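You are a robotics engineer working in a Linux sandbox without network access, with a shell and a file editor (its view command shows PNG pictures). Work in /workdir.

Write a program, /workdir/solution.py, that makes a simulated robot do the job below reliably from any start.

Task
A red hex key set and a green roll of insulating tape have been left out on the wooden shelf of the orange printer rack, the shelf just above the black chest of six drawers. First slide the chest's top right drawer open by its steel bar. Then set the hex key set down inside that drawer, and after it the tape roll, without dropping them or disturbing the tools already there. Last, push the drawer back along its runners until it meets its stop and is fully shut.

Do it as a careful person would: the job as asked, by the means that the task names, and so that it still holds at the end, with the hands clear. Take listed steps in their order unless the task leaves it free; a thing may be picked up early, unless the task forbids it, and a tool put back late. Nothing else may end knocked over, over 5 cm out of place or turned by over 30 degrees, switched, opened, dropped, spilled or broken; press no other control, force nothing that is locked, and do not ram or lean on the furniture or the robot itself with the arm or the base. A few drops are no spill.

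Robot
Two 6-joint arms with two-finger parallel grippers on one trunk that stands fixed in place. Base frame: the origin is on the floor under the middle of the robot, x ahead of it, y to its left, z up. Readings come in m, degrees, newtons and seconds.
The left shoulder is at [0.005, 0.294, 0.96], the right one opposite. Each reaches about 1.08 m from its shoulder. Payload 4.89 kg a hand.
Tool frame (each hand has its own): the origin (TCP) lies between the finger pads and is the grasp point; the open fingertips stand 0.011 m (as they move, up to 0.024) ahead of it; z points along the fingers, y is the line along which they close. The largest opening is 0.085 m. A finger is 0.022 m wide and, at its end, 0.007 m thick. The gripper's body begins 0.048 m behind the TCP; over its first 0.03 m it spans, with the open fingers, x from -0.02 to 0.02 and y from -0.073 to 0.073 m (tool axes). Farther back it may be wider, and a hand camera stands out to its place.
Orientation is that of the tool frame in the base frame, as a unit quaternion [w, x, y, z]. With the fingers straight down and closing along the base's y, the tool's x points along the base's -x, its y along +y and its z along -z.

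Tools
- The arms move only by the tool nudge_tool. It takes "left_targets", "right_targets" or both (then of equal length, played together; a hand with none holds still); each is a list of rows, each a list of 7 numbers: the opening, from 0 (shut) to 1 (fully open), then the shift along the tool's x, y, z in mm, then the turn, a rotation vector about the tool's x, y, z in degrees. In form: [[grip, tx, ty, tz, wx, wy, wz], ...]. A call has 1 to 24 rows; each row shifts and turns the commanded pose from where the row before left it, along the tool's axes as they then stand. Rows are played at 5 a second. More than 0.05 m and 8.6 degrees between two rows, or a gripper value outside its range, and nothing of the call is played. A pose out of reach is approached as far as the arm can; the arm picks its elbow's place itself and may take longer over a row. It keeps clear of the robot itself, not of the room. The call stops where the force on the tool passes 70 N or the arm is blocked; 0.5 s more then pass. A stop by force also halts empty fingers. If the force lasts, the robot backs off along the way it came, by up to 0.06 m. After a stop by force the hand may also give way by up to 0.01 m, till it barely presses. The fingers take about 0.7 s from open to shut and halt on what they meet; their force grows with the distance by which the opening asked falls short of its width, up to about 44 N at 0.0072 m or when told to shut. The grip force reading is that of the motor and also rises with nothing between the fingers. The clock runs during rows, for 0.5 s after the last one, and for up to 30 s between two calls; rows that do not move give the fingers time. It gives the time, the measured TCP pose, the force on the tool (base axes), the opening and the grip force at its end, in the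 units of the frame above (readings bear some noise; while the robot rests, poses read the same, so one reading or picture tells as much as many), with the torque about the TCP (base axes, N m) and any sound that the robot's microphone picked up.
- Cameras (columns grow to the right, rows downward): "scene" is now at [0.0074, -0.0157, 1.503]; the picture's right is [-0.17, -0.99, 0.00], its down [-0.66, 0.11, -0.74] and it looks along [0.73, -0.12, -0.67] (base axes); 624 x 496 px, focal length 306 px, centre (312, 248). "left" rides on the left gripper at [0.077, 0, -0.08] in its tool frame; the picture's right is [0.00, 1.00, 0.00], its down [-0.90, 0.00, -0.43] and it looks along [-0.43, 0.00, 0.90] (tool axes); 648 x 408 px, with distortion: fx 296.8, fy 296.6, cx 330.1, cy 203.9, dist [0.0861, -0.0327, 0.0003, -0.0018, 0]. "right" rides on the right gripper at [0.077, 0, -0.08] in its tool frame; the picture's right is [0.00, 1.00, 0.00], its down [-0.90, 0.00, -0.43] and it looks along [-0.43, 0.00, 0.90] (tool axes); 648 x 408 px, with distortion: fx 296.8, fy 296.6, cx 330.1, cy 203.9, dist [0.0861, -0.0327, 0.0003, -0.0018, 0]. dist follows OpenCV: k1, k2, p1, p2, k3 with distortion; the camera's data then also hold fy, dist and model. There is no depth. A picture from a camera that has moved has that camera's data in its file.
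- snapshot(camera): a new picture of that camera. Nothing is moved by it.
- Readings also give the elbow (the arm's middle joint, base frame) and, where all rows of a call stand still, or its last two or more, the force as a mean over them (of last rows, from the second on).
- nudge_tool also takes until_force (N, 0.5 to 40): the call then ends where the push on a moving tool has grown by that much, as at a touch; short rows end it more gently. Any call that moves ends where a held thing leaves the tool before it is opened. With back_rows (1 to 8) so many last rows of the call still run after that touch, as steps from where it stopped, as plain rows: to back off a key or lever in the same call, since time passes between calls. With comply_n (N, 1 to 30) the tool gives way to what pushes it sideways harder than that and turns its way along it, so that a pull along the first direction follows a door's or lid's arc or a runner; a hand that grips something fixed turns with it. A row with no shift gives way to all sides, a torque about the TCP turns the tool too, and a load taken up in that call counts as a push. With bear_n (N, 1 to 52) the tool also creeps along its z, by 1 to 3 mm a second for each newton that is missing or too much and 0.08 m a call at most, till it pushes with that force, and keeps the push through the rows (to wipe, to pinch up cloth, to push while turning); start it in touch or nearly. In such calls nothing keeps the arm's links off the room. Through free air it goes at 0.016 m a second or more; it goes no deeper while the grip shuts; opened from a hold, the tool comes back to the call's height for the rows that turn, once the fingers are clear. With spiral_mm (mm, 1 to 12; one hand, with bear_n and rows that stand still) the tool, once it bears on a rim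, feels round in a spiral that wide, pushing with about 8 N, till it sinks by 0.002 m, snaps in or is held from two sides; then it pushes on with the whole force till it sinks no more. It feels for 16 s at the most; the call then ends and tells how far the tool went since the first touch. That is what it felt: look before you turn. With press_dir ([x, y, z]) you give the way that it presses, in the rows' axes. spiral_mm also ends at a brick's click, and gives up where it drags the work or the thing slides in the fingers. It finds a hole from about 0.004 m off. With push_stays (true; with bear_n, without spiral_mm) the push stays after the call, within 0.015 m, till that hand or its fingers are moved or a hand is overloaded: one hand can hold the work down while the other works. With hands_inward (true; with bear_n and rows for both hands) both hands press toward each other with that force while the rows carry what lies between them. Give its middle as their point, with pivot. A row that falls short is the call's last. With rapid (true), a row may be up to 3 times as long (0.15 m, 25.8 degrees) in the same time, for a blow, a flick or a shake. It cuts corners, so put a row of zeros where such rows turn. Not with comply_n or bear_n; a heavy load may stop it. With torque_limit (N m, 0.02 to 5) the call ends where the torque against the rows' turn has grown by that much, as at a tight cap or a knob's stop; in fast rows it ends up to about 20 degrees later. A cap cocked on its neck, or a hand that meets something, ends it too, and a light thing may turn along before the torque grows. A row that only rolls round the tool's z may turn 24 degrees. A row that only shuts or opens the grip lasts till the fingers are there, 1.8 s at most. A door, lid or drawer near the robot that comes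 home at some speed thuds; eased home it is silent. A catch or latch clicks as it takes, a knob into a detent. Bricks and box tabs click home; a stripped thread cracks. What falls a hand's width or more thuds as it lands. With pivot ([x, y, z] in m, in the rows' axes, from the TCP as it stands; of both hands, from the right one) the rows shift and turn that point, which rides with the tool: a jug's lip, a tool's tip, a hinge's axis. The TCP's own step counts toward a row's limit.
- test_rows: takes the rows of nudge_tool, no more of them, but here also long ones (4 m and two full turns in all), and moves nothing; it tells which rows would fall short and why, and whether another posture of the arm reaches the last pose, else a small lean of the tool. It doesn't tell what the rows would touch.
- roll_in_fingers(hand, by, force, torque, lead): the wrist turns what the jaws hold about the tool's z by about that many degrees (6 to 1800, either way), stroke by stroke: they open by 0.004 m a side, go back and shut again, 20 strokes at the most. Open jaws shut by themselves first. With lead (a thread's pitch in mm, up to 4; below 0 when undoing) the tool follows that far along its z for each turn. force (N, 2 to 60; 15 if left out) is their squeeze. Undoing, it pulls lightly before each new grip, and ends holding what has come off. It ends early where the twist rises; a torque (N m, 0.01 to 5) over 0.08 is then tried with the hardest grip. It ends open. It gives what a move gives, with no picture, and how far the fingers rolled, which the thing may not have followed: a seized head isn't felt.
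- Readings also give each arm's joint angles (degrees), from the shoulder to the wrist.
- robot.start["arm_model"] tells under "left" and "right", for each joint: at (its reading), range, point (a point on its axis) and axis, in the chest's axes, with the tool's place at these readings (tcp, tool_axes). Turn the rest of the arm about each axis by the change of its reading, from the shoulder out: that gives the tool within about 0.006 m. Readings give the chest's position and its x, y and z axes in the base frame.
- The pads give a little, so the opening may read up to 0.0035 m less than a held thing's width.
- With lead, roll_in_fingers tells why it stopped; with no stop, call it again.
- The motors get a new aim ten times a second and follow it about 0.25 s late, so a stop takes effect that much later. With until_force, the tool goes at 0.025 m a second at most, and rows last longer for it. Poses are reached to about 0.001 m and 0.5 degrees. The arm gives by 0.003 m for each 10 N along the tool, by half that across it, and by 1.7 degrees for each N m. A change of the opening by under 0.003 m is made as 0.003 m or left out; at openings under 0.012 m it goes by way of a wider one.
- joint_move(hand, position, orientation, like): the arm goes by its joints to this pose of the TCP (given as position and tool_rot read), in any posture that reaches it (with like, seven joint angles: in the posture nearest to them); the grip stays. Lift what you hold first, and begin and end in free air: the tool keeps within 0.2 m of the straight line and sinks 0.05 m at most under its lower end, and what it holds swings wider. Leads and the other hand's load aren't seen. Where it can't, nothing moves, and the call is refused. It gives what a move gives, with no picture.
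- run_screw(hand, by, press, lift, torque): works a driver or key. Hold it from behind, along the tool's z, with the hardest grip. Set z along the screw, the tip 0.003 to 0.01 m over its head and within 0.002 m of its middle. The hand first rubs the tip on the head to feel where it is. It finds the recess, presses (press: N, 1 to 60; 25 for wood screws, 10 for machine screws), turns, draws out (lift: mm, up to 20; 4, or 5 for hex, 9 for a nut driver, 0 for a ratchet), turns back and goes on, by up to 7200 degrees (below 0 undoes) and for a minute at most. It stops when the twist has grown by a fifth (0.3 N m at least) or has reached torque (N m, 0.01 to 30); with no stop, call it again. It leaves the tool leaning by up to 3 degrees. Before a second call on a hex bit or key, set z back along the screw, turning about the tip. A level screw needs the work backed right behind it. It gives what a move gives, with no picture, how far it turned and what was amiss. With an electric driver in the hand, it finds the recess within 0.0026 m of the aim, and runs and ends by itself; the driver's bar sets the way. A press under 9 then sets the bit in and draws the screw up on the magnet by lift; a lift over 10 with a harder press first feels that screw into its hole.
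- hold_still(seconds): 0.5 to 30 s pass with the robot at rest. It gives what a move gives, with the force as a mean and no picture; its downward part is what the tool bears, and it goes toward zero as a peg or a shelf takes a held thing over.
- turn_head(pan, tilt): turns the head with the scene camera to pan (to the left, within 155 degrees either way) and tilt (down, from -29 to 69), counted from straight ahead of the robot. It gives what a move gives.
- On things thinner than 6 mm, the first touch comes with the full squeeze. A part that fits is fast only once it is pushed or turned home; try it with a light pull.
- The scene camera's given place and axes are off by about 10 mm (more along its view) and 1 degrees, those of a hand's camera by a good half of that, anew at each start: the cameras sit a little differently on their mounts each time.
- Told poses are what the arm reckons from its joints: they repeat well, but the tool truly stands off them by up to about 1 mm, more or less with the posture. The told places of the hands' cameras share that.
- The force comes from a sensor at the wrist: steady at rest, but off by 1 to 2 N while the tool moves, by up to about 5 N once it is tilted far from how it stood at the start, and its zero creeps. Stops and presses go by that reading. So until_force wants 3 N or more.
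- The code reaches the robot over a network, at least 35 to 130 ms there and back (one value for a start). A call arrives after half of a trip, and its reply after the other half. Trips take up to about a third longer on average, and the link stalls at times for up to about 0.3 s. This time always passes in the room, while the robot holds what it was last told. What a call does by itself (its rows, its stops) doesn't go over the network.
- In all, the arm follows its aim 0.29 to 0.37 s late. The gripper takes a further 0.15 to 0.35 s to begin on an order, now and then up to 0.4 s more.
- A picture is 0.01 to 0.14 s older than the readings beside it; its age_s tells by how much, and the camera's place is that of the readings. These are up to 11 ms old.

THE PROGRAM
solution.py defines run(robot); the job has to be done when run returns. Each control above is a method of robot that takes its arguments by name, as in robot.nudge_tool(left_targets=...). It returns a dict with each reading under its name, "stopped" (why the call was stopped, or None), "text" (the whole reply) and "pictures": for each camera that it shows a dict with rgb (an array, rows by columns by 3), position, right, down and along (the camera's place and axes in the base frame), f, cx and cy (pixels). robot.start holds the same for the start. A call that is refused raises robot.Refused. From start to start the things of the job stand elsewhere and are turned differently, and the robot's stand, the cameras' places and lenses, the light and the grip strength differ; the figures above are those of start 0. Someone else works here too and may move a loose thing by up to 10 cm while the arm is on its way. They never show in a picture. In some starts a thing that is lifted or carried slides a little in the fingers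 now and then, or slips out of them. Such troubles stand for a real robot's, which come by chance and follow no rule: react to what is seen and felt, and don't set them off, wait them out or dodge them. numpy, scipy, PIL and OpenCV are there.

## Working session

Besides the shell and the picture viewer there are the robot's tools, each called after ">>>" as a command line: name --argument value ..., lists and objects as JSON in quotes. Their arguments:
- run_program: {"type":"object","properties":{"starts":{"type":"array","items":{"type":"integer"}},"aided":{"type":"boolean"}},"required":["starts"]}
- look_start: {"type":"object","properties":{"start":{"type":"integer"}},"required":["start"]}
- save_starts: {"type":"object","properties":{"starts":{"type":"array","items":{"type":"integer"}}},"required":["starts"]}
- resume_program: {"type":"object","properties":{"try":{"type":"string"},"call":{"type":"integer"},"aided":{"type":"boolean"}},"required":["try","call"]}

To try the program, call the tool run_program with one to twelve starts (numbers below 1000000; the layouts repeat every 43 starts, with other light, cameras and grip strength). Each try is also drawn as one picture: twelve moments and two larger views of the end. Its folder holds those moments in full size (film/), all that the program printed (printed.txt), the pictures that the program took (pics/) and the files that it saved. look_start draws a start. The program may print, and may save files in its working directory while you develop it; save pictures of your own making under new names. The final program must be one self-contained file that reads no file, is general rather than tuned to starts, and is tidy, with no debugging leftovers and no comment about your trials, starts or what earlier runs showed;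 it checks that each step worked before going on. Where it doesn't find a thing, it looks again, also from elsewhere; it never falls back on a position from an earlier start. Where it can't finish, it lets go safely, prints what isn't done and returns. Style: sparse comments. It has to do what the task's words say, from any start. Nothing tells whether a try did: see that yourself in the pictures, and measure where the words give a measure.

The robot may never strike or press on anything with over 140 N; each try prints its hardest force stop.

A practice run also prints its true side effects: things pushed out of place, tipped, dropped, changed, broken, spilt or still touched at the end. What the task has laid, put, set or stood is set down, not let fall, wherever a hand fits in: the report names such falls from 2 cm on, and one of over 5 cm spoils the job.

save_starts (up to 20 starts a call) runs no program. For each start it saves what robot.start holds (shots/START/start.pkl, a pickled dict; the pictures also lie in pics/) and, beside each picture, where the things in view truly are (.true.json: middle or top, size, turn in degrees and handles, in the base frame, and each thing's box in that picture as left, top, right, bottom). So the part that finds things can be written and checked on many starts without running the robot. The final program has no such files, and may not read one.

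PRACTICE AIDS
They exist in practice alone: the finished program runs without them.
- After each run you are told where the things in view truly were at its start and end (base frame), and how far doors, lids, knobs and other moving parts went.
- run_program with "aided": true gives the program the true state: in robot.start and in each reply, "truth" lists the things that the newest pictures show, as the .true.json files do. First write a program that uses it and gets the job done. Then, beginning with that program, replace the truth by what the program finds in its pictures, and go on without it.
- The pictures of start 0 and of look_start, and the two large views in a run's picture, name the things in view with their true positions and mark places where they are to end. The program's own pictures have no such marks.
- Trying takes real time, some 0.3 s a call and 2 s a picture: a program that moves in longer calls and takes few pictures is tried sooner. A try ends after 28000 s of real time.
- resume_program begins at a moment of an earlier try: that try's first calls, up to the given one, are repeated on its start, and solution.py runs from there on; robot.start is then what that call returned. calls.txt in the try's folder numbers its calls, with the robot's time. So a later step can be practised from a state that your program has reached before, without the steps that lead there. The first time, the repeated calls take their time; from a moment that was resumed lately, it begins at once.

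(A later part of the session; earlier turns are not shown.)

>>> run_program --starts '[5161,5163,5167,5169,5173,5179,5183,5184,5187,5195]' --aided false

```text
start 5161: the program ran to its end; ended at 207 s after 85 calls; force stops 0; side effects: none; picture: runs/020_start5161/film.png
truly, at the start (base frame, m): top right drawer middle [0.945, -0.294, 0.718], slid to 0.0 (shut 0.0, open 0.33); hex key set middle [0.82, 0.15, 0.959], turned 0.0 degrees; insulating tape middle [0.808, 0.003, 0.954], turned -172.0 degrees; printer eleven door middle [0.78, -0.268, 1.165], turned to 0.0 degrees (shut 0.0, open 125.0); printer eleven print key middle [0.779, -0.299, 1.369], slid to -0.0 (shut 0.0, open 0.002); printer eleven bed key middle [0.779, -0.273, 1.369], slid to -0.0 (shut 0.0, open 0.002); printer eleven load key middle [0.779, -0.247, 1.369], slid to -0.0 (shut 0.0, open 0.002); left feeder slot dial middle [0.784, -0.372, 1.458], turned to 150.0 degrees (shut 0.0, open 150.0); printer eleven power switch middle [0.783, -0.441, 0.968], turned to 9.0 degrees (shut -9.0, open 9.0)
truly, at the end (base frame, m): top right drawer middle [0.945, -0.294, 0.718], slid to 0.0 (shut 0.0, open 0.33); hex key set middle [0.926, -0.236, 0.696], turned 120.0 degrees; insulating tape middle [0.929, -0.119, 0.691], turned -52.0 degrees; cross screwdriver middle [0.887, -0.405, 0.697], turned -94.0 degrees; printer eleven power switch middle [0.783, -0.441, 0.968], turned to 9.0 degrees (shut -9.0, open 9.0); middle right drawer middle [0.945, -0.294, 0.57], slid to 0.0 (shut 0.0, open 0.33); glue stick middle [1.027, -0.345, 0.73], turned -90.0 degrees; pliers middle [1.022, -0.171, 0.69], turned -90.0 degrees; filament spool middle [0.825, -0.619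, 0.66], turned 180.0 degrees; printer eleven door middle [0.78, -0.268, 1.165], turned to 0.0 degrees (shut 0.0, open 125.0); bottom right drawer middle [0.945, -0.294, 0.422], slid to 0.0 (shut 0.0, open 0.33); torch middle [1.137, -0.294, 0.704], turned -90.0 degrees
truly, parts that move: top right drawer slides from 0 (shut) to 330 (open) mm: 0 at the start, 0 to 290.1 on the way, 0 at the end; printer eleven door turns from 0 (shut) to 125 (open) degrees: 0 at the start, 0 to 0 on the way, 0 at the end; printer eleven print key slides from 0 (shut) to 2 (open) mm: -0 at the start, -0 to -0 on the way, -0 at the end; printer eleven bed key slides from 0 (shut) to 2 (open) mm: -0 at the start, -0 to -0 on the way, -0 at the end; printer eleven load key slides from 0 (shut) to 2 (open) mm: -0 at the start, -0 to -0 on the way, -0 at the end; left feeder slot dial turns from 0 (shut) to 150 (open) degrees: 150 at the start, 150 to 150 on the way, 150 at the end; printer eleven power switch turns from -9 (shut) to 9 (open) degrees: 9 at the start, 9 to 9 on the way, 9 at the end; middle right drawer slides from 0 (shut) to 330 (open) mm: 0 at the start, 0 to 0 on the way, 0 at the end

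start 5163: the program ran to its end; ended at 218 s after 83 calls; force stops 0; side effects: none; picture: runs/020_start5163/film.png
truly, at the start (base frame, m): top right drawer middle [0.995, -0.695, 0.718], slid to 0.0 (shut 0.0, open 0.33); hex key set middle [0.846, -0.254, 0.959], turned -26.0 degrees; insulating tape middle [0.871, -0.405, 0.954], turned 78.0 degrees
truly, at the end (base frame, m): top right drawer middle [0.995, -0.695, 0.718], slid to 0.0 (shut 0.0, open 0.33); hex key set middle [0.978, -0.64, 0.696], turned -60.0 degrees; printer eleven power switch middle [0.833, -0.841, 0.968], turned to 9.0 degrees (shut -9.0, open 9.0); middle right drawer middle [0.995, -0.695, 0.57], slid to 0.0 (shut 0.0, open 0.33); printer eleven door middle [0.83, -0.668, 1.165], turned to 0.0 degrees (shut 0.0, open 125.0); bottom right drawer middle [0.995, -0.695, 0.422], slid to 0.0 (shut 0.0, open 0.33)
truly, parts that move: top right drawer slides from 0 (shut) to 330 (open) mm: 0 at the start, 0 to 310.6 on the way, 0 at the end; printer eleven door turns from 0 (shut) to 125 (open) degrees: 0 at the start, 0 to 0 on the way, 0 at the end; middle right drawer slides from 0 (shut) to 330 (open) mm: 0 at the start, 0 to 0 on the way, 0 at the end; bottom right drawer slides from 0 (shut) to 330 (open) mm: 0 at the start, 0 to 0 on the way, 0 at the end; printer eleven load key slides from 0 (shut) to 2 (open) mm: -0 at the start, -0 to -0 on the way, -0 at the end; spray trigger turns from 0 (shut) to 24 (open) degrees: -0 at the start, -0 to -0 on the way, -0 at the end; printer eleven bed key slides from 0 (shut) to 2 (open) mm: -0 at the start, -0 to -0 on the way, -0 at the end; printer eleven print key slides from 0 (shut) to 2 (open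) mm: -0 at the start, -0 to -0 on the way, -0 at the end

start 5167: the program ran to its end; ended at 211 s after 87 calls; force stops 0; side effects: none; picture: runs/020_start5167/film.png
truly, at the start (base frame, m): top right drawer middle [0.895, -0.145, 0.718], slid to 0.0 (shut 0.0, open 0.33); hex key set middle [0.81, 0.296, 0.959], turned 153.0 degrees; insulating tape middle [0.821, 0.175, 0.954], turned 69.0 degrees; printer eleven door middle [0.73, -0.118, 1.165], turned to 0.0 degrees (shut 0.0, open 125.0); printer eleven print key middle [0.729, -0.149, 1.369], slid to -0.0 (shut 0.0, open 0.002); printer eleven bed key middle [0.729, -0.123, 1.369], slid to -0.0 (shut 0.0, open 0.002); printer eleven load key middle [0.729, -0.097, 1.369], slid to -0.0 (shut 0.0, open 0.002); left feeder slot dial middle [0.733, -0.222, 1.458], turned to 150.0 degrees (shut 0.0, open 150.0); printer eleven power switch middle [0.733, -0.291, 0.968], turned to 9.0 degrees (shut -9.0, open 9.0); printer twelve door middle [0.734, -0.571, 1.165], turned to 0.0 degrees (shut 0.0, open 125.0); printer twelve load key middle [0.733, -0.55, 1.369], slid to -0.0 (shut 0.0, open 0.002); printer twelve bed key middle [0.733, -0.576, 1.369], slid to -0.0 (shut 0.0, open 0.002); pen pot middle [0.896, -0.136, 1.224], turned -87.0 degrees; printed brace middle [0.96, 0.14, 1.046], turned -90.0 degrees
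truly, at the end (base frame, m): top right drawer middle [0.895, -0.145, 0.718], slid to 0.0 (shut 0.0, open 0.33); hex key set middle [0.88, 0.005, 0.696], turned -120.0 degrees; insulating tape middle [0.879, -0.103, 0.691], turned -6.0 degrees; cross screwdriver middle [0.837, -0.255, 0.697], turned -94.0 degrees; printer eleven power switch middle [0.733, -0.291, 0.968], turned to 9.0 degrees (shut -9.0, open 9.0); middle right drawer middle [0.895, -0.145, 0.57], slid to 0.0 (shut 0.0, open 0.33); glue stick middle [0.977, -0.195, 0.73], turned -90.0 degrees; pliers middle [0.972, -0.021, 0.69], turned -90.0 degrees; printer eleven door middle [0.73, -0.118, 1.165], turned to 0.0 degrees (shut 0.0, open 125.0); filament spool middle [0.775, -0.469, 0.66], turned 180.0 degrees; printer eleven load key middle [0.729, -0.097, 1.369], slid to -0.0 (shut 0.0, open 0.002); printer eleven bed key middle [0.729, -0.123, 1.369], slid to -0.0 (shut 0.0, open 0.002); bottom right drawer middle [0.895, -0.145, 0.422], slid to 0.0 (shut 0.0, open 0.33); printer eleven print key middle [0.729, -0.149, 1.369], slid to -0.0 (shut 0.0, open 0.002); torch middle [1.087, -0.145, 0.704], turned -90.0 degrees
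truly, parts that move: top right drawer slides from 0 (shut) to 330 (open) mm: 0 at the start, 0 to 310 on the way, 0 at the end; printer eleven door turns from 0 (shut) to 125 (open) degrees: 0 at the start, 0 to 0 on the way, 0 at the end; printer eleven print key slides from 0 (shut) to 2 (open) mm: -0 at the start, -0 to -0 on the way, -0 at the end; printer eleven bed key slides from 0 (shut) to 2 (open) mm: -0 at the start, -0 to -0 on the way, -0 at the end; printer eleven load key slides from 0 (shut) to 2 (open) mm: -0 at the start, -0 to -0 on the way, -0 at the end; left feeder slot dial turns from 0 (shut) to 150 (open) degrees: 150 at the start, 150 to 150 on the way, 150 at the end; printer eleven power switch turns from -9 (shut) to 9 (open) degrees: 9 at the start, 9 to 9 on the way, 9 at the end; printer twelve door turns from 0 (shut) to 125 (open) degrees: 0 at the start, 0 to 0 on the way, 0 at the end

start 5169: the program ran to its end; ended at 217 s after 88 calls; force stops 0; side effects: none; picture: runs/020_start5169/film.png
truly, at the start (base frame, m): top right drawer middle [0.895, -0.245, 0.718], slid to 0.0 (shut 0.0, open 0.33); hex key set middle [0.83, 0.237, 0.959], turned 179.0 degrees; insulating tape middle [0.808, 0.093, 0.954], turned 170.0 degrees; printer eleven door middle [0.73, -0.218, 1.165], turned to 0.0 degrees (shut 0.0, open 125.0); printer eleven print key middle [0.729, -0.249, 1.369], slid to -0.0 (shut 0.0, open 0.002); printer eleven bed key middle [0.729, -0.223, 1.369], slid to -0.0 (shut 0.0, open 0.002); printer eleven load key middle [0.729, -0.197, 1.369], slid to -0.0 (shut 0.0, open 0.002); printer eleven power switch middle [0.733, -0.391, 0.968], turned to 9.0 degrees (shut -9.0, open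 9.0); pen pot middle [0.896, -0.236, 1.224], turned -87.0 degrees; build plate middle [0.917, -0.215, 1.18], turned -90.0 degrees; printer eleven print bed middle [0.929, -0.215, 1.165], slid to 0.088 (shut 0.0, open 0.215); printer eleven print head middle [0.932, -0.24, 1.316], slid to 0.025 (shut -0.1, open 0.1); printer twelve door middle [0.734, -0.671, 1.165], turned to 0.0 degrees (shut 0.0, open 125.0)
truly, at the end (base frame, m): top right drawer middle [0.895, -0.245, 0.718], slid to 0.0 (shut 0.0, open 0.33); hex key set middle [0.908, -0.222, 0.696], turned 120.0 degrees; insulating tape middle [0.877, -0.114, 0.691], turned -100.0 degrees; cross screwdriver middle [0.837, -0.355, 0.697], turned -94.0 degrees; printer eleven power switch middle [0.733, -0.391, 0.968], turned to 9.0 degrees (shut -9.0, open 9.0); middle right drawer middle [0.895, -0.245, 0.57], slid to 0.0 (shut 0.0, open 0.33); glue stick middle [0.977, -0.295, 0.73], turned -90.0 degrees; pliers middle [0.972, -0.121, 0.69], turned -90.0 degrees; filament spool middle [0.775, -0.569, 0.66], turned 180.0 degrees; printer eleven door middle [0.73, -0.218, 1.165], turned to 0.0 degrees (shut 0.0, open 125.0); bottom right drawer middle [0.895, -0.245, 0.422], slid to 0.0 (shut 0.0, open 0.33); torch middle [1.087, -0.245, 0.704], turned -90.0 degrees
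truly, parts that move: top right drawer slides from 0 (shut) to 330 (open) mm: 0 at the start, 0 to 284.8 on the way, 0 at the end; printer eleven door turns from 0 (shut) to 125 (open) degrees: 0 at the start, 0 to 0 on the way, 0 at the end; printer eleven print key slides from 0 (shut) to 2 (open) mm: -0 at the start, -0 to -0 on the way, -0 at the end; printer eleven bed key slides from 0 (shut) to 2 (open) mm: -0 at the start, -0 to -0 on the way, -0 at the end; printer eleven load key slides from 0 (shut) to 2 (open) mm: -0 at the start, -0 to -0 on the way, -0 at the end; printer eleven power switch turns from -9 (shut) to 9 (open) degrees: 9 at the start, 9 to 9 on the way, 9 at the end; printer eleven print bed slides from 0 (shut) to 215 (open) mm: 88 at the start, 88 to 88 on the way, 88 at the end; printer eleven print head slides from -100 (shut) to 100 (open) mm: 25 at the start, 25 to 25 on the way, 25 at the end

start 5173: the program ran to its end; ended at 209 s after 85 calls; force stops 0; side effects: none; picture: runs/020_start5173/film.png
truly, at the start (base frame, m): top right drawer middle [0.995, -0.244, 0.718], slid to 0.0 (shut 0.0, open 0.33); hex key set middle [0.846, 0.189, 0.959], turned 165.0 degrees; insulating tape middle [0.86, 0.046, 0.954], turned 120.0 degrees; printer eleven door middle [0.83, -0.218, 1.165], turned to 0.0 degrees (shut 0.0, open 125.0); printer eleven print key middle [0.829, -0.249, 1.369], slid to -0.0 (shut 0.0, open 0.002); printer eleven bed key middle [0.829, -0.223, 1.369], slid to -0.0 (shut 0.0, open 0.002); printer eleven load key middle [0.829, -0.197, 1.369], slid to -0.0 (shut 0.0, open 0.002); printer eleven power switch middle [0.833, -0.391, 0.968], turned to 9.0 degrees (shut -9.0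, open 9.0)
truly, at the end (base frame, m): top right drawer middle [0.995, -0.244, 0.718], slid to -0.0 (shut 0.0, open 0.33); hex key set middle [0.979, -0.189, 0.696], turned 120.0 degrees; insulating tape middle [0.979, -0.082, 0.691], turned -105.0 degrees; cross screwdriver middle [0.937, -0.355, 0.697], turned -94.0 degrees; printer eleven power switch middle [0.833, -0.391, 0.968], turned to 9.0 degrees (shut -9.0, open 9.0); middle right drawer middle [0.995, -0.244, 0.57], slid to 0.0 (shut 0.0, open 0.33); glue stick middle [1.077, -0.295, 0.73], turned -90.0 degrees; pliers middle [1.072, -0.121, 0.69], turned -90.0 degrees; printer eleven door middle [0.83, -0.218, 1.165], turned to 0.0 degrees (shut 0.0, open 125.0); bottom right drawer middle [0.995, -0.244, 0.422], slid to 0.0 (shut 0.0, open 0.33)
truly, parts that move: top right drawer slides from 0 (shut) to 330 (open) mm: 0 at the start, 0 to 309.6 on the way, -0 at the end; printer eleven door turns from 0 (shut) to 125 (open) degrees: 0 at the start, 0 to 0 on the way, 0 at the end; printer eleven print key slides from 0 (shut) to 2 (open) mm: -0 at the start, -0 to -0 on the way, -0 at the end; printer eleven bed key slides from 0 (shut) to 2 (open) mm: -0 at the start, -0 to -0 on the way, -0 at the end; printer eleven load key slides from 0 (shut) to 2 (open) mm: -0 at the start, -0 to -0 on the way, -0 at the end; printer eleven power switch turns from -9 (shut) to 9 (open) degrees: 9 at the start, 9 to 9 on the way, 9 at the end; printer eleven print bed slides from 0 (shut) to 215 (open) mm: 88 at the start, 88 to 88 on the way, 88 at the end; middle right drawer slides from 0 (shut) to 330 (open) mm: 0 at the start, 0 to 0 on the way, 0 at the end

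start 5179: the program ran to its end; ended at 193 s after 82 calls; force stops 0; side effects: none; picture: runs/020_start5179/film.png
truly, at the start (base frame, m): top right drawer middle [1.045, -0.195, 0.718], slid to 0.0 (shut 0.0, open 0.33); hex key set middle [0.963, 0.259, 0.959], turned 165.0 degrees; insulating tape middle [0.956, 0.168, 0.954], turned -99.0 degrees; printer eleven door middle [0.88, -0.168, 1.165], turned to 0.0 degrees (shut 0.0, open 125.0); printer eleven power switch middle [0.883, -0.341, 0.968], turned to 9.0 degrees (shut -9.0, open 9.0)
truly, at the end (base frame, m): top right drawer middle [1.045, -0.195, 0.718], slid to 0.0 (shut 0.0, open 0.33); hex key set middle [1.045, -0.154, 0.696], turned 120.0 degrees; insulating tape middle [1.058, -0.032, 0.691], turned -83.0 degrees; printer eleven power switch middle [0.883, -0.341, 0.968], turned to 9.0 degrees (shut -9.0, open 9.0); middle right drawer middle [1.045, -0.195, 0.57], slid to 0.0 (shut 0.0, open 0.33); glue stick middle [1.127, -0.245, 0.73], turned -90.0 degrees; pliers middle [1.122, -0.071, 0.69], turned -90.0 degrees; filament spool middle [0.925, -0.519, 0.66], turned 180.0 degrees; bottom right drawer middle [1.045, -0.195, 0.422], slid to 0.0 (shut 0.0, open 0.33); printer eleven door middle [0.88, -0.168, 1.165], turned to 0.0 degrees (shut 0.0, open 125.0); torch middle [1.237, -0.195, 0.704], turned -90.0 degrees
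truly, parts that move: top right drawer slides from 0 (shut) to 330 (open) mm: 0 at the start, 0 to 308.8 on the way, 0 at the end; printer eleven door turns from 0 (shut) to 125 (open) degrees: 0 at the start, 0 to 0 on the way, 0 at the end; printer eleven power switch turns from -9 (shut) to 9 (open) degrees: 9 at the start, 9 to 9 on the way, 9 at the end; middle right drawer slides from 0 (shut) to 330 (open) mm: 0 at the start, 0 to 0 on the way, 0 at the end; bottom right drawer slides from 0 (shut) to 330 (open) mm: 0 at the start, 0 to 0 on the way, 0 at the end; printer eleven print bed slides from 0 (shut) to 215 (open) mm: 88 at the start, 88 to 88 on the way, 88 at the end; spray trigger turns from 0 (shut) to 24 (open) degrees: -0 at the start, -0 to -0 on the way, -0 at the end; dryer lid turns from 0 (shut) to 100 (open) degrees: -0 at the start, -0 to -0 on the way, -0 at the end

start 5183: the program ran to its end; ended at 208 s after 84 calls; force stops 0; side effects: none; picture: runs/020_start5183/film.png
truly, at the start (base frame, m): top right drawer middle [1.089, 0.107, 0.718], slid to 0.0 (shut 0.0, open 0.33); hex key set middle [0.708, 0.345, 0.959], turned 63.0 degrees; insulating tape middle [0.808, 0.251, 0.954], turned 133.0 degrees; adhesive can spray button middle [0.445, 0.573, 1.211], slid to -0.0 (shut 0.0, open 0.003); adhesive spray can middle [0.445, 0.573, 1.071], turned -45.0 degrees
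truly, at the end (base frame, m): top right drawer middle [1.089, 0.107, 0.718], slid to 0.0 (shut 0.0, open 0.33); hex key set middle [1.05, 0.143, 0.696], turned -15.0 degrees; insulating tape middle [0.964, 0.208, 0.691], turned -107.0 degrees; cross screwdriver middle [1.125, -0.012, 0.697], turned -49.0 degrees; middle right drawer middle [1.089, 0.107, 0.57], slid to 0.0 (shut 0.0, open 0.33); filament spool middle [1.233, -0.207, 0.66], turned -135.0 degrees; printer eleven door middle [0.953, 0.008, 1.165], turned to 0.0 degrees (shut 0.0, open 125.0); bottom right drawer middle [1.089, 0.107, 0.422], slid to 0.0 (shut 0.0, open 0.33)
truly, parts that move: top right drawer slides from 0 (shut) to 330 (open) mm: 0 at the start, 0 to 309.5 on the way, 0 at the end; adhesive can spray button slides from 0 (shut) to 3 (open) mm: -0 at the start, -0 to -0 on the way, -0 at the end; printer eleven door turns from 0 (shut) to 125 (open) degrees: 0 at the start, 0 to 0 on the way, 0 at the end; printer eleven print bed slides from 0 (shut) to 215 (open) mm: 88 at the start, 88 to 88 on the way, 88 at the end; middle right drawer slides from 0 (shut) to 330 (open) mm: 0 at the start, 0 to 0 on the way, 0 at the end; bottom right drawer slides from 0 (shut) to 330 (open) mm: 0 at the start, 0 to 0 on the way, 0 at the end; spray trigger turns from 0 (shut) to 24 (open) degrees: -0 at the start, -0 to -0 on the way, -0 at the end; dryer power switch turns from -9 (shut) to 9 (open) degrees: 9 at the start, 9 to 9 on the way, 9 at the end

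start 5184: the program ran to its end; ended at 220 s after 95 calls; force stops 0; side effects: none; picture: runs/020_start5184/film.png
truly, at the start (base frame, m): top right drawer middle [0.945, -0.695, 0.718], slid to 0.0 (shut 0.0, open 0.33); hex key set middle [0.84, -0.23, 0.959], turned -11.0 degrees; insulating tape middle [0.822, -0.389, 0.954], turned -89.0 degrees; printer eleven door middle [0.78, -0.668, 1.165], turned to 0.0 degrees (shut 0.0, open 125.0); adhesive spray can middle [0.82, 0.09, 1.071], turned -90.0 degrees
truly, at the end (base frame, m): top right drawer middle [0.945, -0.695, 0.718], slid to 0.0 (shut 0.0, open 0.33); hex key set middle [0.943, -0.639, 0.696], turned -60.0 degrees; insulating tape middle [0.943, -0.533, 0.691], turned 13.0 degrees; cross screwdriver middle [0.887, -0.805, 0.697], turned -94.0 degrees; printer eleven power switch middle [0.783, -0.841, 0.968], turned to 9.0 degrees (shut -9.0, open 9.0); middle right drawer middle [0.945, -0.695, 0.57], slid to 0.0 (shut 0.0, open 0.33); glue stick middle [1.027, -0.745, 0.73], turned -90.0 degrees; pliers middle [1.022, -0.571, 0.69], turned -90.0 degrees; filament spool middle [0.825, -1.019, 0.66], turned 180.0 degrees; printer eleven door middle [0.78, -0.668, 1.165], turned to 0.0 degrees (shut 0.0, open 125.0); adhesive spray can middle [0.82, 0.09, 1.071], turned -90.0 degrees; bottom right drawer middle [0.945, -0.695, 0.422], slid to 0.0 (shut 0.0, open 0.33)
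truly, parts that move: top right drawer slides from 0 (shut) to 330 (open) mm: 0 at the start, 0 to 307.5 on the way, 0 at the end; printer eleven door turns from 0 (shut) to 125 (open) degrees: 0 at the start, 0 to 0 on the way, 0 at the end; middle right drawer slides from 0 (shut) to 330 (open) mm: 0 at the start, 0 to 0 on the way, 0 at the end; bottom right drawer slides from 0 (shut) to 330 (open) mm: 0 at the start, 0 to 0 on the way, 0 at the end; spray trigger turns from 0 (shut) to 24 (open) degrees: -0 at the start, -0 to -0 on the way, -0 at the end; dryer lid turns from 0 (shut) to 100 (open) degrees: -0 at the start, -0 to -0 on the way, -0 at the end; printer eleven power switch turns from -9 (shut) to 9 (open) degrees: 9 at the start, 9 to 9 on the way, 9 at the end; top left drawer slides from 0 (shut) to 330 (open) mm: 0 at the start, 0 to 0 on the way, 0 at the end

start 5187: the program ran to its end; ended at 201 s after 83 calls; force stops 0; side effects: none; picture: runs/020_start5187/film.png
truly, at the start (base frame, m): top right drawer middle [1.095, -0.245, 0.718], slid to 0.0 (shut 0.0, open 0.33); insulating tape middle [0.967, 0.048, 0.954], turned 22.0 degrees; printer eleven door middle [0.93, -0.218, 1.165], turned to 0.0 degrees (shut 0.0, open 125.0); printer eleven power switch middle [0.933, -0.391, 0.968], turned to 9.0 degrees (shut -9.0, open 9.0); printer eleven print key middle [0.929, -0.249, 1.369], slid to -0.0 (shut 0.0, open 0.002)
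truly, at the end (base frame, m): top right drawer middle [1.095, -0.245, 0.718], slid to -0.0 (shut 0.0, open 0.33); hex key set middle [1.094, -0.207, 0.696], turned 120.0 degrees; insulating tape middle [1.08, -0.081, 0.691], turned 127.0 degrees; cross screwdriver middle [1.037, -0.355, 0.697], turned -94.0 degrees; printer eleven power switch middle [0.933, -0.391, 0.968], turned to 9.0 degrees (shut -9.0, open 9.0); middle right drawer middle [1.095, -0.245, 0.57], slid to 0.0 (shut 0.0, open 0.33); glue stick middle [1.177, -0.295, 0.73], turned -90.0 degrees; pliers middle [1.172, -0.121, 0.69], turned -90.0 degrees; filament spool middle [0.975, -0.569, 0.66], turned 180.0 degrees; bottom right drawer middle [1.095, -0.245, 0.422], slid to 0.0 (shut 0.0, open 0.33); printer eleven door middle [0.93, -0.218, 1.165], turned to 0.0 degrees (shut 0.0, open 125.0)
truly, parts that move: top right drawer slides from 0 (shut) to 330 (open) mm: 0 at the start, 0 to 309.9 on the way, -0 at the end; printer eleven door turns from 0 (shut) to 125 (open) degrees: 0 at the start, 0 to 0 on the way, 0 at the end; printer eleven power switch turns from -9 (shut) to 9 (open) degrees: 9 at the start, 9 to 9 on the way, 9 at the end; printer eleven print key slides from 0 (shut) to 2 (open) mm: -0 at the start, -0 to -0 on the way, -0 at the end; printer eleven print bed slides from 0 (shut) to 215 (open) mm: 88 at the start, 88 to 88 on the way, 88 at the end; middle right drawer slides from 0 (shut) to 330 (open) mm: 0 at the start, 0 to 0 on the way, 0 at the end; bottom right drawer slides from 0 (shut) to 330 (open) mm: 0 at the start, 0 to 0 on the way, 0 at the end; printer eleven bed key slides from 0 (shut) to 2 (open) mm: -0 at the start, -0 to -0 on the way, -0 at the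 end

start 5195: the program ran to its end; ended at 199 s after 88 calls; force stops 0; side effects: none; picture: runs/020_start5195/film.png
truly, at the start (base frame, m): top right drawer middle [0.895, -0.244, 0.718], slid to 0.0 (shut 0.0, open 0.33); hex key set middle [0.771, 0.222, 0.959], turned -163.0 degrees; insulating tape middle [0.801, 0.074, 0.954], turned 174.0 degrees; printer eleven door middle [0.73, -0.218, 1.165], turned to 0.0 degrees (shut 0.0, open 125.0); printer eleven print key middle [0.729, -0.249, 1.369], slid to -0.0 (shut 0.0, open 0.002); printer eleven bed key middle [0.729, -0.223, 1.369], slid to -0.0 (shut 0.0, open 0.002); printer eleven load key middle [0.729, -0.197, 1.369], slid to -0.0 (shut 0.0, open 0.002); printer eleven power switch middle [0.733, -0.391, 0.968], turned to 9.0 degrees (shut -9.0, open 9.0); pen pot middle [0.896, -0.236, 1.224], turned -87.0 degrees
truly, at the end (base frame, m): top right drawer middle [0.895, -0.244, 0.718], slid to -0.0 (shut 0.0, open 0.33); hex key set middle [0.876, -0.175, 0.696], turned 120.0 degrees; insulating tape middle [0.878, -0.068, 0.691], turned -80.0 degrees; cross screwdriver middle [0.837, -0.355, 0.697], turned -94.0 degrees; printer eleven power switch middle [0.733, -0.391, 0.968], turned to 9.0 degrees (shut -9.0, open 9.0); middle right drawer middle [0.895, -0.244, 0.57], slid to 0.0 (shut 0.0, open 0.33); glue stick middle [0.977, -0.295, 0.73], turned -90.0 degrees; pliers middle [0.972, -0.121, 0.69], turned -90.0 degrees; filament spool middle [0.775, -0.569, 0.66], turned 180.0 degrees; printer eleven door middle [0.73, -0.218, 1.165], turned to 0.0 degrees (shut 0.0, open 125.0); bottom right drawer middle [0.895, -0.244, 0.422], slid to 0.0 (shut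 0.0, open 0.33); torch middle [1.087, -0.244, 0.704], turned -90.0 degrees
truly, parts that move: top right drawer slides from 0 (shut) to 330 (open) mm: 0 at the start, 0 to 290 on the way, -0 at the end; printer eleven door turns from 0 (shut) to 125 (open) degrees: 0 at the start, 0 to 0 on the way, 0 at the end; printer eleven print key slides from 0 (shut) to 2 (open) mm: -0 at the start, -0 to -0 on the way, -0 at the end; printer eleven bed key slides from 0 (shut) to 2 (open) mm: -0 at the start, -0 to -0 on the way, -0 at the end; printer eleven load key slides from 0 (shut) to 2 (open) mm: -0 at the start, -0 to -0 on the way, -0 at the end; printer eleven power switch turns from -9 (shut) to 9 (open) degrees: 9 at the start, 9 to 9 on the way, 9 at the end; printer twelve door turns from 0 (shut) to 125 (open) degrees: 0 at the start, 0 to 0 on the way, 0 at the end; printer eleven print bed slides from 0 (shut) to 215 (open) mm: 88 at the start, 88 to 88 on the way, 88 at the end
```

```bash
cd /workdir && cat runs/020_start*/printed.txt runs/018_start*/printed.txt | wc -c; md5sum solution.py runs/020_start5163/solution.py; python3 - <<'E'
import glob
from PIL import Image,ImageDraw
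W=Image.new('RGB',(648*2,408))
for c,d in enumerate(('020_start5163','013_start201')):
    f=sorted(glob.glob('runs/%s/pics/*.png'%d))[-2]
    im=Image.open(f).convert('RGB');ImageDraw.Draw(im).text((5,5),d+' '+f.split('/')[-1],fill='yellow');W.paste(im,(648*c,0))
W.save('v/end2.png')
E
```

```text
0
d00ecb5cf040af367a2c44ec3ab15200  solution.py
d00ecb5cf040af367a2c44ec3ab15200  runs/020_start5163/solution.py
```

View /workdir/v/end2.png

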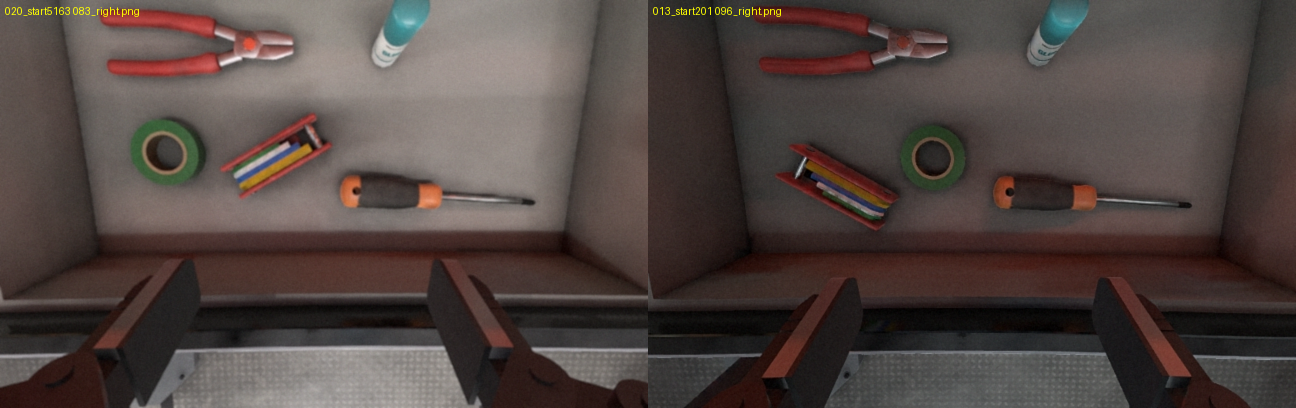

